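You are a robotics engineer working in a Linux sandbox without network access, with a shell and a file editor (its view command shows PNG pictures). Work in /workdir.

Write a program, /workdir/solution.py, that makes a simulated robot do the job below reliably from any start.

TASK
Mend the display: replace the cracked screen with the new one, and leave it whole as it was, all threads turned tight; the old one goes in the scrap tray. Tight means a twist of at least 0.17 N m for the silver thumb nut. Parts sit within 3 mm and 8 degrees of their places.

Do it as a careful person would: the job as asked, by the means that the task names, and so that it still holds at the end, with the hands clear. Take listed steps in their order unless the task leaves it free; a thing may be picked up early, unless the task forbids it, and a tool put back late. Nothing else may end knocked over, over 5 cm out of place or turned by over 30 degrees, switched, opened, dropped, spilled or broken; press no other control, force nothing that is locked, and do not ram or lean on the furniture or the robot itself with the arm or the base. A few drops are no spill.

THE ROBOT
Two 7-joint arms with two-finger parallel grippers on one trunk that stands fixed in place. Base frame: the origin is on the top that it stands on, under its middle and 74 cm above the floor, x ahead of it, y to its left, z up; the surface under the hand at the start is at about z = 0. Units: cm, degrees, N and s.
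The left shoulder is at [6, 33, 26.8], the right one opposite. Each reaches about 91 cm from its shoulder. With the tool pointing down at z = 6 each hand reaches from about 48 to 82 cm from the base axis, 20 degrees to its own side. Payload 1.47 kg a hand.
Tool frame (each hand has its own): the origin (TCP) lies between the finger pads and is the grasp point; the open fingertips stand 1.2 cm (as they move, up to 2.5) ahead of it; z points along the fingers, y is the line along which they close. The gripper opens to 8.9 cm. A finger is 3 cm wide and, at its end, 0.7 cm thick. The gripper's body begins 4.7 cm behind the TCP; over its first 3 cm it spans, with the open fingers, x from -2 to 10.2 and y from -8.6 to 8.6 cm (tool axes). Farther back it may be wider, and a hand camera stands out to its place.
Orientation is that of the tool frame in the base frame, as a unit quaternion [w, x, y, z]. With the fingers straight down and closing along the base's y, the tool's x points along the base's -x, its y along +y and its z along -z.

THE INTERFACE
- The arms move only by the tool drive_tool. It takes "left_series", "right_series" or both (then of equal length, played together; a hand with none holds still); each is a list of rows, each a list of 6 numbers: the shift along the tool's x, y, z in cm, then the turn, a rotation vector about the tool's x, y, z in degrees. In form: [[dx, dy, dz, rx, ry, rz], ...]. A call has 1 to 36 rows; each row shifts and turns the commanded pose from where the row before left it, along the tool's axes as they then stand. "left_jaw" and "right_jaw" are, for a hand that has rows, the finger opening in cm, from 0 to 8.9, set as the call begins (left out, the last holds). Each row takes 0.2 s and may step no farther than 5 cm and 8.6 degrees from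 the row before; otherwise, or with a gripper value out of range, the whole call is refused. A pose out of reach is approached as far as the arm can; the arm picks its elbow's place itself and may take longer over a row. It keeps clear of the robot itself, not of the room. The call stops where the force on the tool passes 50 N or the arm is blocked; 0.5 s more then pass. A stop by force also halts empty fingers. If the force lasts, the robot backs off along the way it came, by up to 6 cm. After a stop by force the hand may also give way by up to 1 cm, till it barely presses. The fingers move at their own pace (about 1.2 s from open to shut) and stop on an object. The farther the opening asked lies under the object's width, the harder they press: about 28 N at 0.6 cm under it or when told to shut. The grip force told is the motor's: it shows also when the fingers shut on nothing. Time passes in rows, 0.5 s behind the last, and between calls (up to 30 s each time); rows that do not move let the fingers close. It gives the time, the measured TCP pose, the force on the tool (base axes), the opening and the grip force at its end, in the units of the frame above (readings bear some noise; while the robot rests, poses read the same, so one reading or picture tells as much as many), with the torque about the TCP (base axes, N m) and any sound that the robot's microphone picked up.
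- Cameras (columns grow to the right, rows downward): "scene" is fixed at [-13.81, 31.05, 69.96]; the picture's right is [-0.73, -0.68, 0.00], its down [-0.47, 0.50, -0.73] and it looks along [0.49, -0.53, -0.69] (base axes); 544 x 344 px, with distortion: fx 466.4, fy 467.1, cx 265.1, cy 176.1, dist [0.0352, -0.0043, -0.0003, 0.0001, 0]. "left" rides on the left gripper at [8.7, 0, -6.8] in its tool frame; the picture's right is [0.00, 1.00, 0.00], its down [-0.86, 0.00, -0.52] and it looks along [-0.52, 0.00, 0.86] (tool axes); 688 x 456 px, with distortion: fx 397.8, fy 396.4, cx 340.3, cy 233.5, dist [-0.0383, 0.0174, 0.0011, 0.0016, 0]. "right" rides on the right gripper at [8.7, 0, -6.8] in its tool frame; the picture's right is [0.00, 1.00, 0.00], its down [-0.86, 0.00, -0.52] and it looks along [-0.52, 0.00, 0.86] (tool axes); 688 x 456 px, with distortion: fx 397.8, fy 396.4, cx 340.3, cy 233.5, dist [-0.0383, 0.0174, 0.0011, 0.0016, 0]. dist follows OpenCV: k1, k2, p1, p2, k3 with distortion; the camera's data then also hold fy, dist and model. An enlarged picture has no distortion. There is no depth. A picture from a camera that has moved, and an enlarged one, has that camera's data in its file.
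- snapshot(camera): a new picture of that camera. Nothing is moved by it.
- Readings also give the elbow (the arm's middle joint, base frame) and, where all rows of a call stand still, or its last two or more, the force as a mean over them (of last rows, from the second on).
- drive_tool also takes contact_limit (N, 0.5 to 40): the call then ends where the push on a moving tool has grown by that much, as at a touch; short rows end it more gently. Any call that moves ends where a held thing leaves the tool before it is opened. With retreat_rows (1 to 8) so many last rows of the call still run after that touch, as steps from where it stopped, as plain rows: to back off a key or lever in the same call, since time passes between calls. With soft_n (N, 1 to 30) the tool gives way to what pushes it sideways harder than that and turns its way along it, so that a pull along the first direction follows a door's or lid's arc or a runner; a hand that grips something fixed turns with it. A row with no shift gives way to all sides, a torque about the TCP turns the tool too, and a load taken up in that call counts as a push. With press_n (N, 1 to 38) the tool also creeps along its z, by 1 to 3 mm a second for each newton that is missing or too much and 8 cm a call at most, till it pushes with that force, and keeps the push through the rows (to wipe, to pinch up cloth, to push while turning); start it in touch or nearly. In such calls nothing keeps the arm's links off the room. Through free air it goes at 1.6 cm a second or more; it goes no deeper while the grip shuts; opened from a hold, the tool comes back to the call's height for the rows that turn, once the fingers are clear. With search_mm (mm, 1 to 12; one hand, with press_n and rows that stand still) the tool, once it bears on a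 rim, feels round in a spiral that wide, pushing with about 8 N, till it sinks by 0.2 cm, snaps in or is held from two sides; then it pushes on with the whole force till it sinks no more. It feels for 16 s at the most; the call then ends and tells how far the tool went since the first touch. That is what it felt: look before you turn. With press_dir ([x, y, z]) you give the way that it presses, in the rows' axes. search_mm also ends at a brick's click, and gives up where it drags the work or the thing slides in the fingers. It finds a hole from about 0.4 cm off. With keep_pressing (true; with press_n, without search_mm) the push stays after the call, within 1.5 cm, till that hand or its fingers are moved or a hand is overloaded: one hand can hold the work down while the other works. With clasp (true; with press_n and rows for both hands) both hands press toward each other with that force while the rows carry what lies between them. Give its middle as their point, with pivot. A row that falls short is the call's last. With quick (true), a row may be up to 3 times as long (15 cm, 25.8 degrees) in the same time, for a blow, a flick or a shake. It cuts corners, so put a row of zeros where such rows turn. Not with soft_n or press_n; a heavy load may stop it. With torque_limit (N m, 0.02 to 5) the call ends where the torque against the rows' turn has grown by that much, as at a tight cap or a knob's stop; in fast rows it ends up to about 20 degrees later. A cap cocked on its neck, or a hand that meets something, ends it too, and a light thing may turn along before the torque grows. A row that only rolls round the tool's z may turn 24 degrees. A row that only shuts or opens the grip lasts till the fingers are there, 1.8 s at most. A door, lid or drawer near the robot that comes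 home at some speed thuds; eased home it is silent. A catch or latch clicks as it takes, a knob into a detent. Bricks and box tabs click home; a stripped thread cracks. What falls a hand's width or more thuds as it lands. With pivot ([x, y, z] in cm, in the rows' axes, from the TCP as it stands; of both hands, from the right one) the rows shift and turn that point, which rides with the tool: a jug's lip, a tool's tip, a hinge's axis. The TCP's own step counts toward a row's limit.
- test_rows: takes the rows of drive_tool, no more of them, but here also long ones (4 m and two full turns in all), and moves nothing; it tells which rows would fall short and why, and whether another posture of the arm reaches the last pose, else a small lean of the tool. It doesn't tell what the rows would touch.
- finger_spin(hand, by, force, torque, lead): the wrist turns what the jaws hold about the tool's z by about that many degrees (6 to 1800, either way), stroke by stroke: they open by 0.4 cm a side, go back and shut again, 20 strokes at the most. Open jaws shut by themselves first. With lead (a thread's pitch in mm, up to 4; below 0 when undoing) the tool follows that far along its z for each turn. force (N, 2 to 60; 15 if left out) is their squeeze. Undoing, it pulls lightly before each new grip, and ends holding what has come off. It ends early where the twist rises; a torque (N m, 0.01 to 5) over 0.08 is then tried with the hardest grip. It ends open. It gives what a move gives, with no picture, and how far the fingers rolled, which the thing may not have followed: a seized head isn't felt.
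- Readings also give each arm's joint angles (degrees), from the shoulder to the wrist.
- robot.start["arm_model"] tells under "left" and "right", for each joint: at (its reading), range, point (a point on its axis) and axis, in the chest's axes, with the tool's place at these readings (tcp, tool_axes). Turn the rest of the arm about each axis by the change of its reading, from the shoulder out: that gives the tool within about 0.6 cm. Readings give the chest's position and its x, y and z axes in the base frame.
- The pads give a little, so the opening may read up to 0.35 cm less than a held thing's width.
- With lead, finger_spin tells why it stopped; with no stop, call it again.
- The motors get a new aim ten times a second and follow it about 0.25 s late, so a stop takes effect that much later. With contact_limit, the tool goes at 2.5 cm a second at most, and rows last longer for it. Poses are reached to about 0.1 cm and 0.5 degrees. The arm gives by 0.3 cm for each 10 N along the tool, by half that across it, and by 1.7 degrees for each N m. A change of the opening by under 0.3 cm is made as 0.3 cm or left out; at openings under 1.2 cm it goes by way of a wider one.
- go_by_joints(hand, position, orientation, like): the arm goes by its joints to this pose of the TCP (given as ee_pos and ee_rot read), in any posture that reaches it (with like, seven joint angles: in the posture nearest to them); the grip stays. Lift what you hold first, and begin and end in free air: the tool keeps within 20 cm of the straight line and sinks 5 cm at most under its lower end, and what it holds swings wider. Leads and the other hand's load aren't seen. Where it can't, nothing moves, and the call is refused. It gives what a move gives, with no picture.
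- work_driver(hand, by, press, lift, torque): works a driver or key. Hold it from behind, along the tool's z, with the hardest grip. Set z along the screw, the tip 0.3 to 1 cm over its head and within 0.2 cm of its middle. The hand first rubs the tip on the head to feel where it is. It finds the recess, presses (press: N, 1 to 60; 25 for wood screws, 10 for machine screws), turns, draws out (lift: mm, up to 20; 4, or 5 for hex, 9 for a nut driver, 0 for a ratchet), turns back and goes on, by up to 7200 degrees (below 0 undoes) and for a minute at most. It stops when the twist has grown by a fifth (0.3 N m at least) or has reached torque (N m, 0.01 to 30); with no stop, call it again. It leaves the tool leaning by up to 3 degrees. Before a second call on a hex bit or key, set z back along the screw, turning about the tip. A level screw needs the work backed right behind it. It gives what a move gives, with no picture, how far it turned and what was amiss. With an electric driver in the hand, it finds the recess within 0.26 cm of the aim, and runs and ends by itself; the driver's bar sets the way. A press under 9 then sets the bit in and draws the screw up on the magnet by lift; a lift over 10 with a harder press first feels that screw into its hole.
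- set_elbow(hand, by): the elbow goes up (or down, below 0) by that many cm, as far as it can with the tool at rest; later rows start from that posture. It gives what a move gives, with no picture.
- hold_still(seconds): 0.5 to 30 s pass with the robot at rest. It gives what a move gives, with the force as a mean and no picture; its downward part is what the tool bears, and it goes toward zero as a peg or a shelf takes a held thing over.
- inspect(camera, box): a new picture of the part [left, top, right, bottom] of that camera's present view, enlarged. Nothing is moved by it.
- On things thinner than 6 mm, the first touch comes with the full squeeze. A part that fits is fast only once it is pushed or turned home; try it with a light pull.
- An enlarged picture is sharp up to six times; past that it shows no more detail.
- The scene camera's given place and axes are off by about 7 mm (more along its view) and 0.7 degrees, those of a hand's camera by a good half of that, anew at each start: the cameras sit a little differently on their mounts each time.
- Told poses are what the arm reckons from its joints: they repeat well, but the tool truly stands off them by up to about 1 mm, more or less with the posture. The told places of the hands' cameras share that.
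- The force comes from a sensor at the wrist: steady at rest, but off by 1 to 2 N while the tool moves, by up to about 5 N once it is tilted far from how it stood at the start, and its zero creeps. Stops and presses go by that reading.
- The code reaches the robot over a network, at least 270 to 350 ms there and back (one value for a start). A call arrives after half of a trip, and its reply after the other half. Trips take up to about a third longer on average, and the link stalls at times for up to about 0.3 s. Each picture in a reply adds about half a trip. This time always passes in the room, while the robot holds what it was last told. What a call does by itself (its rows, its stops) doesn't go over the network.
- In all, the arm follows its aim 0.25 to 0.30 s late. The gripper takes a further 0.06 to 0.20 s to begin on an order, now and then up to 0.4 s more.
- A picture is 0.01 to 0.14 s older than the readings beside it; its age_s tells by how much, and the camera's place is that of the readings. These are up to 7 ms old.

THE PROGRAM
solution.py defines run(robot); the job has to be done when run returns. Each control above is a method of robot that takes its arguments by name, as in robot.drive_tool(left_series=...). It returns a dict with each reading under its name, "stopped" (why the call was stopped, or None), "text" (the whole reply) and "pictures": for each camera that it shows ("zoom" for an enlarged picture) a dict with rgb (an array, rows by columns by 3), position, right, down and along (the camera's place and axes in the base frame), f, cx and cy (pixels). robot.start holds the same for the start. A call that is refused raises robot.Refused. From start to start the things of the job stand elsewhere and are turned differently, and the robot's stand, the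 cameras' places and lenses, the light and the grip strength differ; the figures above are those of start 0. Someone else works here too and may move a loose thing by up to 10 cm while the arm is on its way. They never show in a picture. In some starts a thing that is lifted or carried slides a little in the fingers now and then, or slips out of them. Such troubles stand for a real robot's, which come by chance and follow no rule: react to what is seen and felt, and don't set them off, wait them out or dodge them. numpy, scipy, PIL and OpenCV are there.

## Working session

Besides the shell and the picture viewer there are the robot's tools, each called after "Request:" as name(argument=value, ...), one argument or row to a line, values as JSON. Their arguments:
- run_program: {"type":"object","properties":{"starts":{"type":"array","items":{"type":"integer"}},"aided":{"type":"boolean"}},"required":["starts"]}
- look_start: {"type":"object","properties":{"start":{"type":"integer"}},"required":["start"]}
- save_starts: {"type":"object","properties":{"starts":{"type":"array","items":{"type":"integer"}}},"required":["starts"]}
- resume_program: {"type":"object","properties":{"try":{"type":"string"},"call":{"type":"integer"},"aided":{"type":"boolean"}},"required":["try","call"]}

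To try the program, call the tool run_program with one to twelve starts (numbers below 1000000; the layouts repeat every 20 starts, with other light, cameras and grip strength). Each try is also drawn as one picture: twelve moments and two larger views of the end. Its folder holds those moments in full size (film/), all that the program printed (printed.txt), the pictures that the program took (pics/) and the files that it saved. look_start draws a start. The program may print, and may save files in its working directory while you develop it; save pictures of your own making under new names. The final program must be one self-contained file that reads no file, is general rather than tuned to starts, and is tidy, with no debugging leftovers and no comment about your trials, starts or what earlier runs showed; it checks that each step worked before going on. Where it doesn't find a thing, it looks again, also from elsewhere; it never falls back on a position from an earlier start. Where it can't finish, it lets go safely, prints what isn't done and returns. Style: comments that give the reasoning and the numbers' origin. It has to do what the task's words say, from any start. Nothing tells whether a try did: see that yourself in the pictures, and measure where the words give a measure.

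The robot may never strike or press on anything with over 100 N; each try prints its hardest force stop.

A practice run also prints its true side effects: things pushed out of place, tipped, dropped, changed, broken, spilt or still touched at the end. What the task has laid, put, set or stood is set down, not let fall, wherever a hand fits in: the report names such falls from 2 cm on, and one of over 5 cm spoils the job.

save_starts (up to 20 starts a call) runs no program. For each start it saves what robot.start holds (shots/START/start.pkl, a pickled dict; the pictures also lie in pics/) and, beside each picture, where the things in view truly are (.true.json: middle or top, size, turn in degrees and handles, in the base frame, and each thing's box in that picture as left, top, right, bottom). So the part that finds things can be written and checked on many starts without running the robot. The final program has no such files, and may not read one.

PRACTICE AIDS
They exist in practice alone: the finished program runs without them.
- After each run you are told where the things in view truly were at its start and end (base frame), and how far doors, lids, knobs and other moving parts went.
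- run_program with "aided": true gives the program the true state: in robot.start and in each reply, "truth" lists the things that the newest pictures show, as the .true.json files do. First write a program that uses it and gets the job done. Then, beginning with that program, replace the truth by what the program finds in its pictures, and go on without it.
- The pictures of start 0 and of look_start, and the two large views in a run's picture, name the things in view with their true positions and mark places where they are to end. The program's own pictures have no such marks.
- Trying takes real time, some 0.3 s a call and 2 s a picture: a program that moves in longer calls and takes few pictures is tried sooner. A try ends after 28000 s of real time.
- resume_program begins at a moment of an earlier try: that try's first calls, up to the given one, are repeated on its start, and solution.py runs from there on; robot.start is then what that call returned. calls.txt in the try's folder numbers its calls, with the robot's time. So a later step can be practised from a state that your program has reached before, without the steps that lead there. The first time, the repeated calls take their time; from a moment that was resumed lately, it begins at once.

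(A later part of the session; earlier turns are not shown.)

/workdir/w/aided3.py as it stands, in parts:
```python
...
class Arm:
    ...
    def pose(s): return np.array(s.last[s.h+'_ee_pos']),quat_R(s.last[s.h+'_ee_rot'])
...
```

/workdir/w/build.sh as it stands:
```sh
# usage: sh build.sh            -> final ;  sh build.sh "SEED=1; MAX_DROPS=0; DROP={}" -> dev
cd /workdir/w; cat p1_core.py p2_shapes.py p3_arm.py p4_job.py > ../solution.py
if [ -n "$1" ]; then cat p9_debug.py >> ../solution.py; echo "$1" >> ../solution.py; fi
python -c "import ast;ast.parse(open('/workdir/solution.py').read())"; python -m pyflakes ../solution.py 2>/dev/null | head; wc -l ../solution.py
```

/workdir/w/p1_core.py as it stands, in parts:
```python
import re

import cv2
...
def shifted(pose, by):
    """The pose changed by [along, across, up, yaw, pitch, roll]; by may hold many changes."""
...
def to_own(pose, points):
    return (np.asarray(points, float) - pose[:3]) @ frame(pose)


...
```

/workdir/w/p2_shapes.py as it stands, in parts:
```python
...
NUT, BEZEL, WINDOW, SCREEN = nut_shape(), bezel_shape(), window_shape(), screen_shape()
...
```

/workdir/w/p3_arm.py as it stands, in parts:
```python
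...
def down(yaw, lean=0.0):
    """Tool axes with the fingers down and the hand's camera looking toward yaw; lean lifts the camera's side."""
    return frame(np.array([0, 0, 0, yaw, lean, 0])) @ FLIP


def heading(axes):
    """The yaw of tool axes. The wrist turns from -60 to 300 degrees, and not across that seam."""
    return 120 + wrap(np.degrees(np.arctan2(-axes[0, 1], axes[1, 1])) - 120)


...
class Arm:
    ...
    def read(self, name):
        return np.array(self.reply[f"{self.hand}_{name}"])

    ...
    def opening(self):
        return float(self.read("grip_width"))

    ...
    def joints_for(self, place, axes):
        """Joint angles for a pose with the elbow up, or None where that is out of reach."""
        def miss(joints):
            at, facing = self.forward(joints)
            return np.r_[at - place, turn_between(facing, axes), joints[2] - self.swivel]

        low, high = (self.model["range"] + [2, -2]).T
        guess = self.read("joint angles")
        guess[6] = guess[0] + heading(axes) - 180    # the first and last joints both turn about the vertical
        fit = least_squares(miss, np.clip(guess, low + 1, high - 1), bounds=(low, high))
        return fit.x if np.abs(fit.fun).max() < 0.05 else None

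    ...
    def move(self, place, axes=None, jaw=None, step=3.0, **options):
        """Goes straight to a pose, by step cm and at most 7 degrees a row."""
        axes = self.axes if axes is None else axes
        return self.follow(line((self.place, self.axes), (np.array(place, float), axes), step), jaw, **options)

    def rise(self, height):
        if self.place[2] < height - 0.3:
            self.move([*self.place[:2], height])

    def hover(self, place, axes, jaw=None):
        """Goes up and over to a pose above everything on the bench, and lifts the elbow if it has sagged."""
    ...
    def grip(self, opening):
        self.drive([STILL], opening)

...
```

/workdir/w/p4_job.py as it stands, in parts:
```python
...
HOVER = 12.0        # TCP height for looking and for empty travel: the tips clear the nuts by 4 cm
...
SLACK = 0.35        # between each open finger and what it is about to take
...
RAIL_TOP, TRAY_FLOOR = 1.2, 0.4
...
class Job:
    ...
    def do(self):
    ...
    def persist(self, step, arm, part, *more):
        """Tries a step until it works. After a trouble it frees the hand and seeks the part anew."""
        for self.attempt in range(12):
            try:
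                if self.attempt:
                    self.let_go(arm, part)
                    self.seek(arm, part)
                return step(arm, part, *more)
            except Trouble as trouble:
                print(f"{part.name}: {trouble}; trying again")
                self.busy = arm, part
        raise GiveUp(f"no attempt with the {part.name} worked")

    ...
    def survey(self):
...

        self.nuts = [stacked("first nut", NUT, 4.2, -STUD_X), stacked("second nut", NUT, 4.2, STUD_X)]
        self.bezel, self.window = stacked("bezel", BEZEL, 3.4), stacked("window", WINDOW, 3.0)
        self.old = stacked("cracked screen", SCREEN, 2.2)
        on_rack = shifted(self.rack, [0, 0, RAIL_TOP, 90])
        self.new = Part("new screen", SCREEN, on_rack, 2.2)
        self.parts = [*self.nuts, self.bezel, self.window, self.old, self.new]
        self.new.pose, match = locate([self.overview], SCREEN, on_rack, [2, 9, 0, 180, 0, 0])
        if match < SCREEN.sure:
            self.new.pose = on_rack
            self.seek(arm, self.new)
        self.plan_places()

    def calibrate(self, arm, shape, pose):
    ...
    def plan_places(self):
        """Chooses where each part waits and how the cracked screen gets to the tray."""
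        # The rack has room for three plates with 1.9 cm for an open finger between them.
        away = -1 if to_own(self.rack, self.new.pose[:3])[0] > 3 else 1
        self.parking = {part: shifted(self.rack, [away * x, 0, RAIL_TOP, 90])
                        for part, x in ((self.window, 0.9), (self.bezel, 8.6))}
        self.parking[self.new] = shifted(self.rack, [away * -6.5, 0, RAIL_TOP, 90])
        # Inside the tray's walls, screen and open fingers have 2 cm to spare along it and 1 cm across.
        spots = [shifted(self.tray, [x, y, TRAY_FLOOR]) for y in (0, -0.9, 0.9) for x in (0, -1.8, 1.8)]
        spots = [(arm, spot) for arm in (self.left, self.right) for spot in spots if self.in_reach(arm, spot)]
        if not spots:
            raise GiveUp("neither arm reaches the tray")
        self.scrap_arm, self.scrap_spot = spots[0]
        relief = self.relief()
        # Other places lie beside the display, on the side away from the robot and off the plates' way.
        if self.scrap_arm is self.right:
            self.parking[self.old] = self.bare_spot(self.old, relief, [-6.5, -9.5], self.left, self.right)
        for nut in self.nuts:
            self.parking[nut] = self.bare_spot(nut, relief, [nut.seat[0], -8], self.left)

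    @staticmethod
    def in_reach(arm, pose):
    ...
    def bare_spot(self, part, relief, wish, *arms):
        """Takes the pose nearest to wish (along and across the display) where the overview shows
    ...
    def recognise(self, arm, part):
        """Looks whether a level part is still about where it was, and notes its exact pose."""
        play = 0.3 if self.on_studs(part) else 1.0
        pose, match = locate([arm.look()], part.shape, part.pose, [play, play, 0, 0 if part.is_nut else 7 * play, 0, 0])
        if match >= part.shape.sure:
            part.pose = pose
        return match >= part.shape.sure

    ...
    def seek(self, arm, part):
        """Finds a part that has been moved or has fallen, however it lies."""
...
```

```bash
cd /workdir/w; sed -n 421,900p p4_job.py; cat p9_debug.py; cat dev2.py
```

```text
    def plan_grip(self, arm, part, goal):
        """The best grip (place, axes) that leaves the hand 1 mm clear of all around, there and at goal,
        or None. A deep grip outlasts a slide in the fingers, and one at the middle hangs level."""
        relief, hand = self.relief(without=part), hand_points(part.width)
        middle = to_base(part.pose, [0, 0, part.height - part.rim / 2])
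        stations = (0, -0.5, 0.5, -0.9, 0.9) if part.is_nut else (0, -1.5, 1.5, -3, 3, -4.5, 4.5)
        overlaps = np.arange(1.35, 0.54, -0.1) if part.is_nut else np.arange(part.rim + 0.65, 0.24, -0.05)
        chance = np.random.default_rng(self.attempt)    # so that a grip that has failed is not tried for ever
        options = []
        for cost, axes in self.attitudes(part):
            for along in stations:
                for overlap in overlaps:
                    place = middle + axes @ [along, 0, overlap - part.rim / 2 - fingertip(part.width)]
                    points = place + hand @ axes.T
                    if (all(relief.gap(points - back * axes[:, 2]) > 0.09 for back in (0, 1, 2, 4))
                            and (part.is_nut or relief.gap(to_base(goal, to_own(part.pose, points))) > 0.14)):
                        luck = 0.15 * max(self.attempt - 2, 0) * chance.random()
                        options.append((cost + 0.15 * abs(along) - overlap + self.overhang(points) + luck, place, axes))
                        break
        options.sort(key=lambda option: option[0])
        return next(((place, axes) for _, place, axes in options if arm.reaches(place, axes)), None)

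    def take(self, arm, part, goal):
        """Grips a part so that it can be set down at goal. One that lies badly is first put right."""
        opening, loose = part.width + 2 * SLACK, not self.on_studs(part)
        if part.is_nut and not loose:
            return self.unscrew(arm, part)
        if not loose:
            # The studs show more sharply than a plate on them does.
            self.find_studs(arm, opening)
            part.pose = flat(*self.display[:2], part.pose[2], part.pose[3] - wrap(part.pose[3] - self.display[3], 180))
        grip = self.plan_grip(arm, part, goal)
        if grip is None:
            self.push(arm, part)
            raise Trouble("there was no room for the fingers")
        place, axes = to_own(part.pose, grip[0]), frame(part.pose).T @ grip[1]

        def approach(back):
            return to_base(part.pose, place - back * axes[:, 2]), frame(part.pose) @ axes

        if loose:
            arm.hover([*approach(5)[0][:2], HOVER], down(heading(grip[1])), opening)
            self.check_unmoved(arm, part)
        arm.follow(line((arm.place, arm.axes), approach(5), 3) + line(approach(5), approach(2), 1.5))
        if loose:
            self.check_unmoved(arm, part)
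            arm.move(*approach(2))
        part.just_sought = False
        if arm.move(*approach(0), step=0.5, contact_limit=6):
            raise Trouble("the fingers met something")
        arm.grip(part.width - SQUEEZE)
        if abs(arm.opening() - part.width) > 0.25:
            raise Trouble("the fingers did not close on it")
        part.note_grip(arm, part.pose)
        if part.is_nut and tilt(part.pose) > 0:
            self.stand_up(arm, part)
            raise Trouble("it had fallen over")

    def stand_up(self, arm, nut):
        """Sets a fallen nut down with the hand leaning so as to leave it as upright as can be. From under
        38 degrees it falls onto its hub; one that was upside down comes to lie on its side first."""
        axis = nut.in_hand[1][:, 2]
        head, spot = nut.in_hand[0] + axis, self.parking[nut]
        nut.in_hand = head + [0, 0, 1.3], FLIP    # it travels like a ball under the upright hand
        self.carry(arm, nut, spot)
        relief, hand = self.relief(without=nut), hand_points(nut.width)
        options = []
        for axes in (down(yaw, lean) for yaw in range(0, 241, 20) for lean in LEANS):
            place = spot[:3] + 2.2 * UP - axes @ head
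            points = place + hand @ axes.T
            if relief.gap(points) > 0.2 and relief.gap(points[points[:, 2] > 3]) > 1.5:
                options.append((slant(axes @ axis) + 10 * self.overhang(points) + abs(heading(axes) - 110) / 50, place, axes))
        options.sort(key=lambda option: option[0])
        place, axes = next(((place, axes) for _, place, axes in options if arm.reaches(place, axes)), (arm.place, arm.axes))
        arm.rise(place[2] + 3)
        arm.move(place + 3 * UP, axes)
        arm.move(place, step=1.0)
        arm.move(place - 2 * UP, step=0.15, contact_limit=2.5)
        self.release(arm, nut)

    def push(self, arm, part):
        raise GiveUp("PUSH")

    def carry(self, arm, part, goal):
        """Lifts the part and brings it over goal, no higher than the way needs: should it slip,
        it falls the least. It passes the studs lengthwise, so that it would not roll off them."""
        relief, below = self.relief(without=part), underside(part, margin=1.0)
        start = part.held_pose(arm.place, arm.axes)
        lift = CLEARANCE
        if tilt(start) > 2:
            # A leaning part goes straight up, off any stud, before it is turned level.
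            arm.move(arm.place + max(0.5 - relief.gap(to_base(start, below)), CLEARANCE) * UP, step=0.5)
            start, lift = part.held_pose(arm.place, arm.axes), 0
        stops = [start, goal]
        for here, there in ((start, goal), (goal, start)):
            along = to_own(self.display, there[:3])[0]
            if not part.is_nut and apart(here, self.display) < 1 and abs(along) > 13:
                stops.insert(1, flat(*shifted(self.display, [13 * np.sign(along)])[:3], here[3]))
        tools = [part.tool_for(flat(*stop[:2], 0, stop[3])) for stop in stops]
        way = tools[:1] + [pose for a, b in zip(tools, tools[1:]) for pose in line(a, b, 2.0)]
        need = np.array([relief.under(to_base(part.held_pose(*pose), below)).max() + CLEARANCE for pose in way])
        need[0] = max(need[0], start[2] + lift)
        # Each height holds for a row before and after it, since rows cut corners; slopes are 1.5 cm a row.
        rows_off = np.abs(np.arange(len(way))[:, None] - np.arange(len(way)))
        heights = (need - 1.5 * np.maximum(rows_off - 1, 0)).max(1)
        way = [(place + height * UP, axes) for (place, axes), height in zip(way, heights)]
        arm.move(*way[0], step=0.5)
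        arm.follow(way[1:])
        if arm.opening() < part.width - 0.4:
            raise Trouble("it is no longer in the fingers")

    def lower(self, arm, part, goal, step):
        """Lowers the part until it touches, and gives how far above goal the hand has stayed.
        That is more than nothing if the part has caught, or has slid down in the fingers."""
        height = part.tool_for(goal)[0][2]
        arm.move([*arm.place[:2], height - 0.4], step=step, contact_limit=2.5)
        return arm.place[2] - height

    def set_down(self, arm, part, goal):
        # Either way round will do, so the hand ends with the goal's own heading.
        goal = shifted(goal, [0, 0, 0, 180 * part.held_turned()])
        self.carry(arm, part, goal)
        self.lower(arm, part, goal, 0.12)
        self.release(arm, part)

    def release(self, arm, part):
        if part.in_hand is not None:
            part.pose, part.in_hand = part.held_pose(*arm.measured()), None
        arm.grip(max(arm.opening(), part.width + 2 * SLACK))
        if slant(-arm.axes[:, 2]) > 3:
            arm.move(arm.place - 4 * arm.axes[:, 2])
        arm.rise(HOVER)

    def let_go(self, arm, part):
        """Frees the hand after a trouble. A part that is still held goes to its waiting place or, failing that, the table."""
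        if part.in_hand is None or arm.opening() < part.width - 0.4:
            return self.release(arm, part)
        spot = self.parking.get(part)
        if spot is None or apart(arm.place, spot) < 2:
            spot = self.bare_spot(part, self.relief(without=part), [0, -10], arm)
        self.set_down(arm, part, spot)

    def lay(self, arm, part, goal):
        """Moves a part to a resting place and sees that it lies there."""
        self.take(arm, part, goal)
        self.set_down(arm, part, goal)
        self.confirm(arm, part, goal)

    def scrap(self):
        """Takes the cracked screen to the tray, by way of the right hand where the left can't reach."""
        self.left.hover([*self.display[:2], HOVER], down(self.display[3]))
        view = self.left.look()
        ways = [locate([view], SCREEN, shifted(self.display, [*self.old.seat, turn]), [0.3, 0.3, 0, 2, 0, 0])
                for turn in (0, 180)]
        self.slot_turned = ways[1][1] > ways[0][1]
        self.old.pose = ways[int(self.slot_turned)][0]
        if self.scrap_arm is self.left:
            return self.persist(self.lay, self.left, self.old, self.scrap_spot)
        self.persist(self.lay, self.left, self.old, self.parking[self.old])
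        self.left.hover([30, 15, 35], down(90))
        place = np.array([*self.old.pose[:2], 28])
        self.right.swing(self.right.joints_for(place, down(90)), place, down(90))
        self.right.lens.learn_table(self.right.look())
        self.old.pose = self.calibrate(self.right, SCREEN, self.old.pose)
        self.persist(self.lay, self.right, self.old, self.scrap_spot)
        self.park_right()

    # ------------------------------------------------------------ studs and nuts

    def over_studs(self, arm, part, seat):
        """Fetches a part and lowers it over the studs to the height seat, feeling for the holes if it catches."""
        self.find_studs(arm)
        self.take(arm, part, shifted(self.display, [part.seat[0], 0, seat]))
        # The new screen's slot has to meet the plug as the cracked one's did; the rest fits either way round.
        turned = self.slot_turned if part is self.new else part.held_turned()
        goal = shifted(self.display, [part.seat[0], 0, seat, 180 * turned])
        self.carry(arm, part, goal)
        # A nut that misses its stud stays only 0.26 higher; a plate that misses stays 1.7 or more higher.
        step, leeway = (0.06, 0.12) if part.is_nut else (0.15, 0.25)
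        if self.lower(arm, part, goal, step) < leeway:
            return goal
        for _ in range(2):
            arm.drive([STILL] * 3, press_n=4, search_mm=3)
            sank = "it sank" in (arm.ended or "")
            if self.lower(arm, part, goal, step) < (CLEARANCE if sank or not part.is_nut else leeway):
                return goal
        raise Trouble("it does not go over the studs")

    def fit(self, arm, part):
        goal = self.over_studs(arm, part, part.seat[2])
        self.release(arm, part)
        self.confirm(arm, part, goal)
        if not self.on_studs(part):
            raise Trouble("it does not lie in its seat")

    def find_nut(self, arm, nut):
        arm.hover([*nut.pose[:2], HOVER], down(self.display[3]), NUT_OPEN)
        self.check_unmoved(arm, nut)
        nut.just_sought = False

    def begin_strokes(self, arm, nut, way):
        """Puts the open fingers round a nut on its stud, rolled back for the longest stroke that way.
        A stroke is a multiple of 30 degrees, so that each new grip meets two of the twelve flats."""
        arm.move([*nut.pose[:2], nut.pose[2] + 0.35 + fingertip(nut.width)], jaw=NUT_OPEN)
        back, on = arm.free_roll()
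        arm.spin(back if way > 0 else on)
        return (on - back) // 30 * 30

    def unscrew(self, arm, nut):
        """Turns a nut off its thread and ends holding it."""
        self.find_nut(arm, nut)
        stroke = self.begin_strokes(arm, nut, -1)
        height, empty = arm.place[2], arm.weight()
        rise = PITCH * stroke / 360
        for _ in range(int((TURNS + 3) * 360 / stroke)):
            arm.spin(-stroke, -rise, nut.width - SQUEEZE)
            height += rise
            nut.pose[2] = min(nut.pose[2] + rise, nut.seat[2] + PITCH * TURNS + 0.04)
            if nut.pose[2] > nut.seat[2] + PITCH * (TURNS + 0.3):
                # A nut that still holds lifts the display with it, which weighs 3 N.
                before = arm.place
                arm.move(before + 0.25 * UP)
                if arm.weight() - empty < 1.7:
                    break
                arm.move(before)
            arm.spin(stroke, arm.place[2] - height, NUT_OPEN)
        else:
            raise GiveUp(f"the {nut.name} does not come off")
        arm.move(arm.place + 0.5 * UP)
        nut.pose[2] += 0.75
        nut.note_grip(arm, nut.pose)
        arm.spin(heading(arm.axes) - self.display[3])

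    def screw_on(self, arm, nut):
        """Sets a nut on its stud and runs it down until it meets the bezel."""
        self.over_studs(arm, nut, nut.seat[2] + PITCH * TURNS)
        nut.pose, nut.in_hand = shifted(self.display, [nut.seat[0], 0, nut.seat[2] + PITCH * TURNS]), None
        arm.grip(NUT_OPEN)
        stroke = self.begin_strokes(arm, nut, 1)
        height, sink = arm.place[2], PITCH * stroke / 360
        lowest = height - PITCH * TURNS
        for _ in range(int((TURNS + 3) * 360 / stroke)):
            if arm.spin(stroke, sink, nut.width - SQUEEZE, torque_limit=0.12):
                break
            height = max(height - sink, lowest)
            arm.spin(-stroke, arm.place[2] - height, NUT_OPEN)
        arm.grip(NUT_OPEN)
        arm.spin(heading(arm.axes) - self.display[3])
        arm.rise(HOVER)
        pose, match = locate([arm.look()], NUT, shifted(self.display, nut.seat), [0.3, 0.3, 0.8, 0, 0, 0])
        if match < NUT.sure or pose[2] > nut.seat[2] + 0.3:
            raise Trouble("it has not run down its thread")
        nut.pose = shifted(self.display, nut.seat)

    def tighten(self, arm, nut):
        """Turns a seated nut on in small steps, each of about 0.02 N m, until the wrist feels it tight."""
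        self.find_nut(arm, nut)
        for _ in range(3):
            arm.move([*nut.pose[:2], nut.pose[2] + 0.35 + fingertip(nut.width)], down(135))
            idle = arm.read("wrist_torque")[2]
            arm.grip(0)
            for _ in range(26):
                arm.spin(3)
                if arm.read("wrist_torque")[2] - idle >= TIGHT:
                    return self.release(arm, nut)
            arm.grip(NUT_OPEN)
        raise Trouble("it does not get tight")

    def inspect(self):
        """Withdraws the hand and sees the display whole and the cracked screen in the tray."""
        self.left.hover(*self.lookout, jaw=8.9)
        view = self.left.look()
        for shape, pose, name in ((CLOSED, self.display, "display"), (SCREEN, self.old.pose, self.old.name)):
            if locate([view], shape, pose, [0.5, 0.5, 0, 3, 0, 0])[1] < shape.sure:
                print(f"The {name} does not look as it should in the last picture.")


def run(robot):
    job = Job(robot)
    try:
        job.do()
        print("The display is mended.")
    except (GiveUp, Trouble, robot.Refused) as reason:
        print(f"Stopped: {reason}. Not done: {'; '.join(job.undone)}.")


# ======== development hook
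import json, time, pickle, sys, traceback
np.set_printoptions(precision=2, suppress=True, linewidth=200)
LOG = []; CALLS = [0]; NOW = [0.0]; TRUTH = [None]; JOB = [None]
_look, _locate, _run = Arm.look, locate, run
NAMES = {id(v): k for k, v in globals().items() if isinstance(v, Shape)}
def look(self):
    v = _look(self); p, a = self.measured(); v.number = len(LOG)
    LOG.append(dict(tag=sys._getframe(1).f_code.co_name + '<' + sys._getframe(2).f_code.co_name, hand=self.hand, t=NOW[0], p=p.tolist(), q=self.read('ee_rot').tolist(), w=self.opening(), truth=TRUTH[0], found=[], error=self.lens.error.tolist(), call=CALLS[0]))
    return v
Arm.look = look
def locate(views, shape, guess, spread, *a, **k):
    t = time.time(); pose, q = _locate(views, shape, guess, spread, *a, **k); t = time.time() - t
    n = getattr(views[-1], 'number', -1); name = NAMES.get(id(shape), '?')
    print('    #%d %s %s %s q%.2f%s%s' % (n, sys._getframe(1).f_code.co_name, name, pose, q, ' LOW' * int(q < shape.sure), ' %.0fs' % t if t > 2 else ''))
    if n >= 0: LOG[n]['found'].append((name, pose.tolist(), float(q)))
    return pose, q
def _trace(cls, name, show=lambda self, r: ''):
    f = getattr(cls, name)
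    def g(self, *a, **k):
        r = f(self, *a, **k); print('  t%.0f c%d %s %s %s' % (NOW[0], CALLS[0], name, ' '.join(x.name for x in a if isinstance(x, Part)), show(self, r))); return r
    setattr(cls, name, g)
for _n in ('lay', 'fit', 'screw_on', 'unscrew', 'survey', 'stand_up', 'push'): _trace(Job, _n)
_trace(Job, 'tighten', lambda s, r: ' '.join('%.0f' % (100 * x) for x in TQ[-16:]))
_trace(Job, 'lower', lambda s, r: '%.2f' % r); _trace(Job, 'calibrate', lambda s, r: '%s %s %s' % (r, s.left.lens.error, s.right.lens.error))
_trace(Job, 'plan_places', lambda s, r: '%s %s %s' % (s.scrap_arm.hand, s.scrap_spot[:4], [to_own(s.display, p[:3]) for p in s.parking.values()]))
_ng = Part.note_grip
def ng(s, arm, pose):
    _ng(s, arm, pose); print('  t%.0f c%d grip %s %s h%.0f F%s w%.2f' % (NOW[0], CALLS[0], s.name, s.in_hand[0], heading(arm.axes), arm.read('wrist_force'), arm.opening()))
Part.note_grip = ng
def true_of(part):
    key = {'first nut': 'nut', 'second nut': 'nut', 'new screen': 'new', 'cracked screen': 'cracked'}.get(part.name, part.name)
    c = [t for t in TRUTH[0] or [] if key in t['name'] and 'centre' in t and 'punch' not in t['name']]
    mid = to_base(part.pose, [0, 0, part.height / 2])
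    c.sort(key=lambda t: apart(t['centre'], mid))
    return 'EST %s yaw %.0f tilt %.0f' % (mid, part.pose[3], tilt(part.pose)) + (' TRUE %s yaw %s tilt %s' % (c[0]['centre'], c[0]['yaw'], c[0].get('tilt')) if c else '')
_seek = Job.seek
def seek(s, arm, part):
    import copy
    STATES.append(dict(view=len(LOG), call=CALLS[0], part=part.name, hand=arm.hand, poses={p.name: p.pose.tolist() for p in s.parts}, **{k: getattr(s, k).tolist() for k in ('display', 'jig', 'rack', 'tray')}))
    try: _seek(s, arm, part)
    finally: print('  t%.0f c%d SOUGHT %s %s' % (NOW[0], CALLS[0], part.name, true_of(part)))
Job.seek = seek
STATES = []
RNG = [None]; DROPS = [0]
_carry, _follow = Job.carry, Arm.follow
def carry(s, arm, part, goal):
    rng = RNG[0]
    if DROPS[0] < MAX_DROPS and rng.random() < DROP.get(part.name.split()[-1], 0):
        n = [0]; in_lift = rng.random() < 0.15
        def follow(self, poses, jaw=None, **o):
            mine = sys._getframe(1).f_code.co_name == 'carry'
            if mine or in_lift:
                k = rng.uniform(0.15, len(poses)); i = int(k); poses = [(self.place, self.axes)] + list(poses)
                end = poses[i][0] + (k - i) * (poses[i + 1][0] - poses[i][0]), poses[i][1]
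                _follow(self, poses[1:i + 1] + [end]); DROPS[0] += 1
                ahead = poses[i + 1][0] - poses[i][0]
                try: _follow(self, [(end[0] + 0.7 * j * ahead * [1, 1, 0], end[1]) for j in (1, 2)], part.width + 1.2)
                except Trouble: pass
                print('  DROPPED', part.name, 'at', part.held_pose(*end)); arm.grip(part.width - SQUEEZE)
                raise Trouble('dropped on purpose')
            return _follow(self, poses, jaw, **o)
        Arm.follow = follow
    try: _carry(s, arm, part, goal)
    finally: Arm.follow = _follow
Job.carry = carry
TQ = []
class Spy:
    def __init__(s, r): s._r = r; s.start = r.start; s.Refused = r.Refused
    def __getattr__(s, n):
        def f(**k):
            CALLS[0] += 1
            try: r = getattr(s._r, n)(**k)
            except s.Refused as e: print('    REFUSED', n, e); raise
            NOW[0] = r.get('t', NOW[0])
            if n == 'snapshot': TRUTH[0] = r.get('truth')
            if n == 'drive_tool':
                if k.get('left_series', [[0] * 6])[0][5] == 3: TQ.append(r['left_wrist_torque'][2])
                ex = [l for l in r['text'].split('\n') if not l.startswith(('left_', 'right_', 'chest', 't:', 'right joints allow', 'left joints allow')) and 'changed by as much' not in l]
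                if ex: print('    !! t%.0f c%d' % (NOW[0], CALLS[0]), ' '.join(ex)[:230])
            return r
        return f
_init = Job.__init__
def init(self, robot): _init(self, robot); JOB[0] = self
Job.__init__ = init
def run(robot):
    t = time.time()
    RNG[0] = np.random.default_rng([SEED, int(np.asarray(robot.start['pictures']['scene']['rgb']).sum())])
    try: _run(Spy(robot))
    except Exception: traceback.print_exc(file=sys.stdout)
    j = JOB[0]
    json.dump(dict(log=LOG, states=STATES, lens={a.hand: [a.lens.error.tolist(), None if a.lens.table_tone is None else a.lens.table_tone.tolist(), float(a.lens.table_level or 0)] for a in (j.left, j.right)}), open('log2.json', 'w'))
    print('real %.0f robot %.0f' % (time.time() - t, NOW[0])); print(' ' * 3100 + '.')
import sys, time, json, glob, pickle, os
for f in ('p1_core', 'p2_shapes', 'p3_arm', 'p4_job'): exec(open(f'/workdir/w/{f}.py').read())
np.set_printoptions(precision=2, suppress=True, linewidth=200)
_d = open('/workdir/w/dev.py').read(); exec(_d[_d.index('def draw('):_d.index('import pickle')])
class Run:
    def __init__(s, name):
        s.dir = '/workdir/runs/' + name; j = json.load(open(s.dir + '/log2.json')); s.log, s.states = j['log'], j.get('states', [])
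        n = int(name.split('start')[1]) % 20
        class R: start = pickle.load(open(f'/workdir/shots/{n}/start.pkl', 'rb'))
        s.job = Job(R)
        for a in (s.job.left, s.job.right):
            e, t, l = j['lens'][a.hand]; a.lens.error = np.array(e); a.lens.table_tone = np.array(t) if t else None; a.lens.table_level = l
        s.files = sorted((f for f in glob.glob(s.dir + '/pics/*.png') if not os.path.basename(f).startswith('000')), key=lambda f: int(os.path.basename(f).split('_')[0]))
        assert len(s.files) == len(s.log), (len(s.files), len(s.log))
    def view(s, n):
        l = s.log[n]; q = l['q']; tool = Rotation.from_quat(q[1:] + q[:1]).as_matrix(); f = s.files[n]
        d = json.load(open(f[:-4] + '.json')); d['rgb'] = cv2.imread(f)[:, :, ::-1]
        return View(d, np.array(l['p']), tool, l['w'], getattr(s.job, l['hand']).lens)
    def state(s, i):
        st, j = s.states[i], s.job
        for k in ('display', 'jig', 'rack', 'tray'): setattr(j, k, np.array(st[k]))
        mk = lambda name, shape, seat, stud=0.0: Part(name, shape, np.array(st['poses'][name]), seat, stud)
        j.nuts = [mk("first nut", NUT, 4.2, -STUD_X), mk("second nut", NUT, 4.2, STUD_X)]
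        j.bezel, j.window, j.old, j.new = mk("bezel", BEZEL, 3.4), mk("window", WINDOW, 3.0), mk("cracked screen", SCREEN, 2.2), mk("new screen", SCREEN, 2.2)
        j.parts = [*j.nuts, j.bezel, j.window, j.old, j.new]
        return j, next(p for p in j.parts if p.name == st['part']), st['view']
```

```bash
cd /workdir/w; cp p4_job.py p4_v2.py; python - <<'E'
import re
s=open('p3_arm.py').read()
s=s.replace('''        guess = self.read("joint angles")
        guess[6] = guess[0] + heading(axes) - 180    # the first and last joints both turn about the vertical
''','''        # The first and the last joint both turn about the vertical, and the arms mirror each other.
        guess = self.read("joint angles")
        guess[6] = guess[0] + (heading(axes) - 180) * (1 if self.hand == "left" else -1)
''')
s=s.replace('return np.array(self.reply[f"{self.hand}_{name}"])','return np.array(self.reply[f"{self.hand}_{name}"], float)')
open('p3_arm.py','w').write(s)
s=open('p4_job.py').read()
s=s.replace('''                self.busy = arm, part
''','')
s=s.replace('''        if match < SCREEN.sure:
            self.new.pose = on_rack
            self.seek(arm, self.new)
        self.plan_places()
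''','''        self.new.pose = self.new.pose if match >= SCREEN.sure else on_rack
        arm.hover([*self.new.pose[:2], HOVER], down(self.display[3]))
        if not self.recognise(arm, self.new):
            self.seek(arm, self.new)
        self.plan_places()
''')
s=s.replace('''        # The rack has room for three plates with 1.9 cm for an open finger between them.
        away = -1 if to_own(self.rack, self.new.pose[:3])[0] > 3 else 1
        self.parking = {part: shifted(self.rack, [away * x, 0, RAIL_TOP, 90])
                        for part, x in ((self.window, 0.9), (self.bezel, 8.6))}
        self.parking[self.new] = shifted(self.rack, [away * -6.5, 0, RAIL_TOP, 90])
''','''        # The rack has room for three plates with 1.9 cm for an open finger between them.
        first = to_own(self.rack, self.new.pose[:3])[0]
        slots = {part: first + step * (-1 if first > 0 else 1)
                 for part, step in ((self.new, 0), (self.window, 7.4), (self.bezel, 15.1))}
        self.parking = {part: shifted(self.rack, [x, 0, RAIL_TOP, 90]) for part, x in slots.items() if abs(x) < 9.2}
''')
s=s.replace('''        if self.scrap_arm is self.right:
            self.parking[self.old] = self.bare_spot(self.old, relief, [-6.5, -9.5], self.left, self.right)
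        for nut in self.nuts:
            self.parking[nut] = self.bare_spot(nut, relief, [nut.seat[0], -8], self.left)
''','''        if self.scrap_arm is self.right:
            self.parking[self.old] = self.bare_spot(self.old, relief, [-6.5, -9.5], self.left, self.right)
        for part in (self.window, self.bezel, *self.nuts):
            if part not in self.parking:
                self.parking[part] = self.bare_spot(part, relief, [part.seat[0], -8], self.left)
''')
s=s.replace('''

def run(robot):
    job = Job(robot)
    try:
        job.do()
        print("The display is mended.")
    except (GiveUp, Trouble, robot.Refused) as reason:
        print(f"Stopped: {reason}. Not done: {'; '.join(job.undone)}.")
''','''
    def abandon(self):
        """Sets down what is still held, right where it is, and lifts the hands clear."""
        for arm in (self.left, self.right):
            if arm.place[2] <= HOVER + 1:
                if arm.read("gripper_force") > 5 and any(part.in_hand is not None for part in self.parts):
                    arm.move([*arm.place[:2], 1.5], step=0.15, contact_limit=2.5)
                arm.grip(min(arm.opening() + 2 * SLACK, 8.9))
                arm.rise(HOVER)


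def run(robot):
    job = Job(robot)
    try:
        job.do()
        print("The display is mended.")
    except (GiveUp, Trouble, robot.Refused) as reason:
        print(f"Stopped: {reason}. Not done: {'; '.join(job.undone)}.")
        with contextlib.suppress(Trouble, robot.Refused):
            job.abandon()
''')
open('p4_job.py','w').write(s)
s=open('p1_core.py').read()
s=s.replace('import re\n','import contextlib\nimport re\n',1)
open('p1_core.py','w').write(s)
E
sh build.sh "SEED=1; MAX_DROPS=0; DROP={}"
```

```text
1480 ../solution.py
```

Request:
run_program(
  starts=[10,25,14,15,18,2,5,1,3,4,11,13],
  aided=true,
)

```text
start 10: the program ran to its end; ended at 752 s after 334 calls; force stops 0; side effects: none; picture: runs/027_start10/film.png
truly, at the start (base frame, cm): new screen middle [20.5, 0.5, 1.6], turned -87.0 degrees; clear cover window middle [23.0, -19.0, 3.2], turned -90.0 degrees; black front bezel middle [23.0, -19.0, 3.8], turned -90.0 degrees; silver thumb nut middle [23.0, -13.4, 4.9], turned -90.0 degrees; silver thumb nut middle [23.0, -24.6, 4.9], turned -90.0 degrees; cracked screen middle [23.0, -19.0, 2.6], turned -90.0 degrees; scrap tray top [26.5, -39.0, 0.4], turned -90.0 degrees; display leaflet middle [55.6, -18.2, 13.3], turned -90.0 degrees; scrap tray middle [26.5, -39.0, 1.1], turned -90.0 degrees; panel back case middle [23.0, -19.0, 2.9], turned -90.0 degrees; pilot punch middle [23.9, 15.6, 1.8], turned -90.0 degrees
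truly, at the end (base frame, cm): new screen middle [23.0, -19.0, 2.6], turned -91.0 degrees; clear cover window middle [23.1, -19.0, 3.2], turned -91.0 degrees; black front bezel middle [23.0, -19.0, 3.8], turned -91.0 degrees; silver thumb nut middle [23.1, -13.4, 4.9], turned -9.0 degrees; silver thumb nut middle [23.0, -24.6, 4.9], turned -7.0 degrees; cracked screen middle [26.5, -39.2, 0.8], turned 1.0 degrees; scrap tray top [26.5, -39.0, 0.4], turned -90.0 degrees; display leaflet middle [55.6, -18.2, 13.3], turned -90.0 degrees; panel back case middle [23.0, -19.0, 2.9], turned -90.0 degrees; scrap tray middle [26.5, -39.0, 1.1], turned -90.0 degrees; yellow die spring middle [30.5, 17.5, 1.9], turned -90.0 degrees; black stop cap middle [36.5, 17.5, 0.9], turned -90.0 degrees; pilot punch middle [23.9, 15.6, 1.8], turned -90.0 degrees
                                                                                                                                                                                                                                                                                                                                                                                                                                                                                                                                                                                                                                                                                                                                                                                                                                                                                                                                                                                                                                                                                                                                                                                                                                                                                                                                                                                                                                                                                                                                                                                                     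                                                                                                                                                                                                                                                                                                                                                                                                                                                                                                                                                                                                                                                                                                                                                                                                                                                                                                                                                                                             .

start 25: the program ran to its end; ended at 732 s after 329 calls; force stops 0; side effects: none; picture: runs/027_start25/film.png
truly, at the start (base frame, cm): new screen middle [25.5, -4.5, 1.6], turned -87.0 degrees; clear cover window middle [28.0, -24.0, 3.2], turned -90.0 degrees; black front bezel middle [28.0, -24.0, 3.8], turned -90.0 degrees; silver thumb nut middle [28.0, -18.4, 4.9], turned -90.0 degrees; silver thumb nut middle [28.0, -29.6, 4.9], turned -90.0 degrees; cracked screen middle [28.0, -24.0, 2.6], turned -90.0 degrees; scrap tray top [31.5, -44.0, 0.4], turned -90.0 degrees; display leaflet middle [58.6, -11.9, 13.3], turned -81.0 degrees; scrap tray middle [31.5, -44.0, 1.1], turned -90.0 degrees; yellow die spring middle [35.5, 12.5, 1.9], turned -90.0 degrees; pilot punch middle [28.9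, 10.6, 1.8], turned -90.0 degrees; black stop cap middle [41.5, 12.5, 0.9], turned -90.0 degrees; panel back case middle [28.0, -24.0, 2.9], turned -90.0 degrees; square punch middle [28.9, 14.6, 1.8], turned -90.0 degrees; steel dowel middle [23.9, 12.6, 2.0], turned -90.0 degrees; yellow die spring middle [35.5, 19.0, 1.9], turned -90.0 degrees
truly, at the end (base frame, cm): new screen middle [28.0, -24.0, 2.6], turned -90.0 degrees; clear cover window middle [28.1, -24.0, 3.2], turned -90.0 degrees; black front bezel middle [28.0, -24.1, 3.8], turned -90.0 degrees; silver thumb nut middle [28.1, -18.4, 4.9], turned -9.0 degrees; silver thumb nut middle [28.0, -29.6, 4.9], turned -7.0 degrees; cracked screen middle [31.7, -44.3, 0.8], turned 0.0 degrees; scrap tray top [31.5, -44.0, 0.4], turned -90.0 degrees; display leaflet middle [58.6, -11.9, 13.3], turned -81.0 degrees; panel back case middle [28.0, -24.0, 2.9], turned -91.0 degrees; pilot punch middle [28.9, 10.6, 1.8], turned -90.0 degrees; yellow die spring middle [35.5, 12.5, 1.9], turned -90.0 degrees; black stop cap middle [41.5, 12.5, 0.9], turned -90.0 degrees; square punch middle [28.9, 14.6, 1.8], turned -90.0 degrees; steel dowel middle [23.9, 12.6, 2.0], turned -90.0 degrees; scrap tray middle [31.5, -44.0, 1.1], turned -90.0 degrees
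                                                                                                                                                                                                                                                                                                                                                                                                                                                                                                                                                                                                                                                                                                                                                                                                                                                                                                                                                                                                                                                                                                                                                                                                                                                                                                                                                                                                                                                                                                                                                                                                                                                                                                                                                                                                                                                                                                                                                                                                                                                                                                                                                                                                                                                                                                                                                                                                                                                                                                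                                                                                                  .

start 14: the program ran to its end; ended at 667 s after 304 calls; force stops 0; side effects: none; picture: runs/027_start14/film.png
truly, at the start (base frame, cm): new screen middle [20.5, 5.5, 1.6], turned -87.0 degrees; clear cover window middle [23.0, -14.0, 3.2], turned -90.0 degrees; black front bezel middle [23.0, -14.0, 3.8], turned -90.0 degrees; silver thumb nut middle [23.0, -8.4, 4.9], turned -90.0 degrees; silver thumb nut middle [23.0, -19.6, 4.9], turned -90.0 degrees; cracked screen middle [23.0, -14.0, 2.6], turned -90.0 degrees; scrap tray top [26.5, -34.0, 0.4], turned -90.0 degrees; display leaflet middle [52.0, -9.6, 13.3], turned -82.0 degrees; scrap tray middle [26.5, -34.0, 1.1], turned -90.0 degrees; panel back case middle [23.0, -14.0, 2.9], turned -90.0 degrees; black stop cap middle [36.5, 22.5, 0.9], turned -90.0 degrees
truly, at the end (base frame, cm): new screen middle [22.9, -14.1, 2.6], turned -90.0 degrees; clear cover window middle [22.9, -14.1, 3.2], turned -90.0 degrees; black front bezel middle [22.9, -14.1, 3.8], turned -90.0 degrees; silver thumb nut middle [23.0, -8.4, 4.9], turned -9.0 degrees; silver thumb nut middle [22.9, -19.6, 4.9], turned -10.0 degrees; cracked screen middle [26.6, -34.1, 0.8], turned 1.0 degrees; scrap tray top [26.5, -34.0, 0.4], turned -90.0 degrees; display leaflet middle [52.0, -9.6, 13.3], turned -82.0 degrees; panel back case middle [23.0, -14.0, 2.9], turned -90.0 degrees; scrap tray middle [26.5, -34.0, 1.1], turned -90.0 degrees
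                                                                                                                                                                                                                                                                                                                                                                                                                                                                                                                                                                                                                                                                                                                                                                                                                                                                                                                                                                                                                                                                                                                                                                                                                                                                                                                                                                                                                                                                                                                                                                                                                                                                                                                                                                                                                                                                                                                                                                                                                                                                                                                                                                                                                                                                                                                                                                                                                                                                                                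                                                                                                  .

start 15: the program ran to its end; ended at 898 s after 384 calls; force stops 0; side effects: none; picture: runs/027_start15/film.png
truly, at the start (base frame, cm): new screen middle [25.5, 0.5, 1.6], turned -87.0 degrees; clear cover window middle [28.0, -19.0, 3.2], turned -90.0 degrees; black front bezel middle [28.0, -19.0, 3.8], turned -90.0 degrees; silver thumb nut middle [28.0, -13.4, 4.9], turned -90.0 degrees; silver thumb nut middle [28.0, -24.6, 4.9], turned -90.0 degrees; cracked screen middle [28.0, -19.0, 2.6], turned -90.0 degrees; scrap tray top [31.5, -39.0, 0.4], turned -90.0 degrees; display leaflet middle [54.3, -7.0, 13.3], turned -91.0 degrees; black stop cap middle [41.5, 17.5, 0.9], turned -90.0 degrees; yellow die spring middle [35.5, 17.5, 1.9], turned -90.0 degrees; scrap tray middle [31.5, -39.0, 1.1], turned -90.0 degrees; pilot punch middle [28.9, 15.6, 1.8], turned -90.0 degrees; panel back case middle [28.0, -19.0, 2.9], turned -90.0 degrees; yellow die spring middle [35.5, 24.0, 1.9], turned -90.0 degrees; square punch middle [28.9, 19.6, 1.8], turned -90.0 degrees; steel dowel middle [23.9, 17.6, 2.0], turned -90.0 degrees
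truly, at the end (base frame, cm): new screen middle [27.9, -19.1, 2.6], turned -91.0 degrees; clear cover window middle [28.0, -19.1, 3.2], turned -90.0 degrees; black front bezel middle [27.9, -19.0, 3.8], turned -91.0 degrees; silver thumb nut middle [28.1, -13.4, 4.9], turned -9.0 degrees; silver thumb nut middle [28.0, -24.6, 4.9], turned -9.0 degrees; cracked screen middle [31.5, -39.2, 0.8], turned -1.0 degrees; scrap tray top [31.5, -39.0, 0.4], turned -90.0 degrees; display leaflet middle [54.3, -7.0, 13.3], turned -91.0 degrees; panel back case middle [28.0, -19.0, 2.9], turned -91.0 degrees; scrap tray middle [31.5, -39.0, 1.1], turned -90.0 degrees; pilot punch middle [28.9, 15.6, 1.8], turned -90.0 degrees; yellow die spring middle [35.5, 17.5, 1.9], turned -90.0 degrees; black stop cap middle [41.5, 17.5, 0.9], turned -90.0 degrees
                                                                                                                                                                                                                                                                                                                                                                                                                                                                                                                                                                                                                                                                                                                                                                                                                                                                                                                                                                                                                                                                                                                                                                                                                                                                                                                                                                                                                                                                                                                                                                                                     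                                                                                                                                                                                                                                                                                                                                                                                                                                                                                                                                                                                                                                                                                                                                                                                                                                                                                                                                                                                             .

start 18: the program ran to its end; ended at 705 s after 318 calls; force stops 0; side effects: none; picture: runs/027_start18/film.png
truly, at the start (base frame, cm): new screen middle [20.5, 5.5, 1.6], turned -87.0 degrees; clear cover window middle [23.0, -14.0, 3.2], turned -90.0 degrees; black front bezel middle [23.0, -14.0, 3.8], turned -90.0 degrees; silver thumb nut middle [23.0, -8.4, 4.9], turned -90.0 degrees; silver thumb nut middle [23.0, -19.6, 4.9], turned -90.0 degrees; cracked screen middle [23.0, -14.0, 2.6], turned -90.0 degrees; scrap tray top [26.5, -34.0, 0.4], turned -90.0 degrees; display leaflet middle [50.1, -3.9, 13.3], turned -89.0 degrees; scrap tray middle [26.5, -34.0, 1.1], turned -90.0 degrees; panel back case middle [23.0, -14.0, 2.9], turned -90.0 degrees; black stop cap middle [36.5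, 22.5, 0.9], turned -90.0 degrees; yellow die spring middle [30.5, 22.5, 1.9], turned -90.0 degrees
truly, at the end (base frame, cm): new screen middle [23.0, -14.0, 2.6], turned -90.0 degrees; clear cover window middle [23.0, -14.1, 3.2], turned -91.0 degrees; black front bezel middle [23.0, -14.1, 3.8], turned -90.0 degrees; silver thumb nut middle [23.1, -8.4, 4.9], turned -24.0 degrees; silver thumb nut middle [23.0, -19.6, 4.9], turned -9.0 degrees; cracked screen middle [26.4, -34.0, 0.8], turned 0.0 degrees; scrap tray top [26.5, -34.0, 0.4], turned -90.0 degrees; display leaflet middle [50.1, -3.9, 13.3], turned -89.0 degrees; panel back case middle [23.0, -14.0, 2.9], turned -91.0 degrees; scrap tray middle [26.5, -34.0, 1.1], turned -90.0 degrees
                                                                                                                                                                                                                                                                                                                                                                                                                                                                                                                                                                                                                                                                                                                                                                                                                                                                                                                                                                                                                                                                                                                                                                                                                                                                                                                                                                                                                                                                                                                                                                                                                                                                                              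                                                                                                                                                                                                                                                                                                                                                                                                                                                                                                                                                                                                                                                                                                                                                                                                                                                                                                    .

start 2: the program ran to its end; ended at 724 s after 328 calls; force stops 0; side effects: none; picture: runs/027_start2/film.png
truly, at the start (base frame, cm): new screen middle [25.5, 0.5, 1.6], turned -87.0 degrees; clear cover window middle [28.0, -19.0, 3.2], turned -90.0 degrees; black front bezel middle [28.0, -19.0, 3.8], turned -90.0 degrees; silver thumb nut middle [28.0, -13.4, 4.9], turned -90.0 degrees; silver thumb nut middle [28.0, -24.6, 4.9], turned -90.0 degrees; cracked screen middle [28.0, -19.0, 2.6], turned -90.0 degrees; scrap tray top [31.5, -39.0, 0.4], turned -90.0 degrees; display leaflet middle [56.4, -24.3, 13.3], turned -87.0 degrees; scrap tray middle [31.5, -39.0, 1.1], turned -90.0 degrees; black stop cap middle [41.5, 17.5, 0.9], turned -90.0 degrees; panel back case middle [28.0, -19.0, 2.9], turned -90.0 degrees; yellow die spring middle [35.5, 17.5, 1.9], turned -90.0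 degrees; pilot punch middle [28.9, 15.6, 1.8], turned -90.0 degrees; black stop cap middle [41.5, 24.0, 0.9], turned -90.0 degrees
truly, at the end (base frame, cm): new screen middle [27.9, -19.1, 2.6], turned -90.0 degrees; clear cover window middle [27.9, -19.0, 3.2], turned -90.0 degrees; black front bezel middle [27.9, -19.1, 3.8], turned -90.0 degrees; silver thumb nut middle [27.9, -13.4, 4.9], turned -9.0 degrees; silver thumb nut middle [28.0, -24.6, 4.9], turned -6.0 degrees; cracked screen middle [31.1, -39.1, 0.8], turned 0.0 degrees; scrap tray top [31.5, -39.0, 0.4], turned -90.0 degrees; display leaflet middle [56.4, -24.3, 13.3], turned -87.0 degrees; panel back case middle [27.9, -19.0, 2.9], turned -90.0 degrees; scrap tray middle [31.5, -39.0, 1.1], turned -90.0 degrees; pilot punch middle [28.9, 15.6, 1.8], turned -90.0 degrees; yellow die spring middle [35.5, 17.5, 1.9], turned -90.0 degrees
                                                                                                                                                                                                                                                                                                                                                                                                                                                                                                                                                                                                                                                                                                                                                                                                                                                                                                                                                                                                                                                                                                                                                                                                                                                                                                                                                                                                                                                                                                                                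                                                                                                                                                                                                                                                                                                                                                                                                                                                                                                                                                                                                                                                                                                                                                                                                                                                                                                                                                                                                                                                                  .

start 5: the program ran to its end; ended at 780 s after 332 calls; force stops 0; side effects: none; picture: runs/027_start5/film.png
truly, at the start (base frame, cm): new screen middle [25.5, -4.5, 1.6], turned -87.0 degrees; clear cover window middle [28.0, -24.0, 3.2], turned -90.0 degrees; black front bezel middle [28.0, -24.0, 3.8], turned -90.0 degrees; silver thumb nut middle [28.0, -18.4, 4.9], turned -90.0 degrees; silver thumb nut middle [28.0, -29.6, 4.9], turned -90.0 degrees; cracked screen middle [28.0, -24.0, 2.6], turned -90.0 degrees; scrap tray top [31.5, -44.0, 0.4], turned -90.0 degrees; scrap tray middle [31.5, -44.0, 1.1], turned -90.0 degrees; display leaflet middle [58.6, -11.9, 13.3], turned -81.0 degrees; pilot punch middle [28.9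, 10.6, 1.8], turned -90.0 degrees; yellow die spring middle [35.5, 12.5, 1.9], turned -90.0 degrees; panel back case middle [28.0, -24.0, 2.9], turned -90.0 degrees; black stop cap middle [41.5, 12.5, 0.9], turned -90.0 degrees; square punch middle [28.9, 14.6, 1.8], turned -90.0 degrees; yellow die spring middle [35.5, 19.0, 1.9], turned -90.0 degrees; black stop cap middle [41.5, 19.0, 0.9], turned -90.0 degrees
truly, at the end (base frame, cm): new screen middle [28.0, -24.0, 2.6], turned -90.0 degrees; clear cover window middle [27.9, -24.0, 3.2], turned -91.0 degrees; black front bezel middle [28.0, -24.1, 3.8], turned -90.0 degrees; silver thumb nut middle [28.0, -18.4, 4.9], turned -33.0 degrees; silver thumb nut middle [27.9, -29.6, 4.9], turned 81.0 degrees; cracked screen middle [31.8, -44.2, 0.8], turned 0.0 degrees; scrap tray top [31.5, -44.0, 0.4], turned -90.0 degrees; display leaflet middle [58.6, -11.9, 13.3], turned -81.0 degrees; panel back case middle [28.0, -24.0, 2.9], turned -90.0 degrees; pilot punch middle [28.9, 10.6, 1.8], turned -90.0 degrees; yellow die spring middle [35.5, 12.5, 1.9], turned -90.0 degrees; black stop cap middle [41.5, 12.5, 0.9], turned -90.0 degrees; square punch middle [28.9, 14.6, 1.8], turned -90.0 degrees; steel dowel middle [23.9, 12.6, 2.0], turned -90.0 degrees; scrap tray middle [31.5, -44.0, 1.1], turned -90.0 degrees
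                                                                                                                                                                                                                                                                                                                                                                                                                                                                                                                                                                                                                                                                                                                                                                                                                                                                                                                                                                                                                                                                                                                                                                                                                                                                                                                                                                                                                                                                                                                                                                                                                                                                                                                                                                                                                                                                                                                                                                                                                                                                                                                                                                                                                                                                                                                                                                                                                                                                                                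                                                                                                  .

start 1: the program ran to its end; ended at 723 s after 325 calls; force stops 0; side effects: none; picture: runs/027_start1/film.png
truly, at the start (base frame, cm): new screen middle [20.5, 5.5, 1.6], turned -87.0 degrees; clear cover window middle [23.0, -14.0, 3.2], turned -90.0 degrees; black front bezel middle [23.0, -14.0, 3.8], turned -90.0 degrees; silver thumb nut middle [23.0, -8.4, 4.9], turned -90.0 degrees; silver thumb nut middle [23.0, -19.6, 4.9], turned -90.0 degrees; cracked screen middle [23.0, -14.0, 2.6], turned -90.0 degrees; scrap tray top [26.5, -34.0, 0.4], turned -90.0 degrees; scrap tray middle [26.5, -34.0, 1.1], turned -90.0 degrees; display leaflet middle [50.2, -23.0, 13.3], turned -97.0 degrees; panel back case middle [23.0, -14.0, 2.9], turned -90.0 degrees; black stop cap middle [36.5, 22.5, 0.9], turned -90.0 degrees; yellow die spring middle [30.5, 22.5, 1.9], turned -90.0 degrees
truly, at the end (base frame, cm): new screen middle [23.0, -14.0, 2.6], turned -91.0 degrees; clear cover window middle [23.0, -14.0, 3.2], turned -91.0 degrees; black front bezel middle [23.0, -14.0, 3.8], turned -91.0 degrees; silver thumb nut middle [23.1, -8.4, 4.9], turned -9.0 degrees; silver thumb nut middle [22.9, -19.6, 4.9], turned -9.0 degrees; cracked screen middle [26.6, -33.9, 0.8], turned 0.0 degrees; scrap tray top [26.5, -34.0, 0.4], turned -90.0 degrees; display leaflet middle [50.2, -23.0, 13.3], turned -97.0 degrees; panel back case middle [23.0, -14.0, 2.9], turned -91.0 degrees; scrap tray middle [26.5, -34.0, 1.1], turned -90.0 degrees
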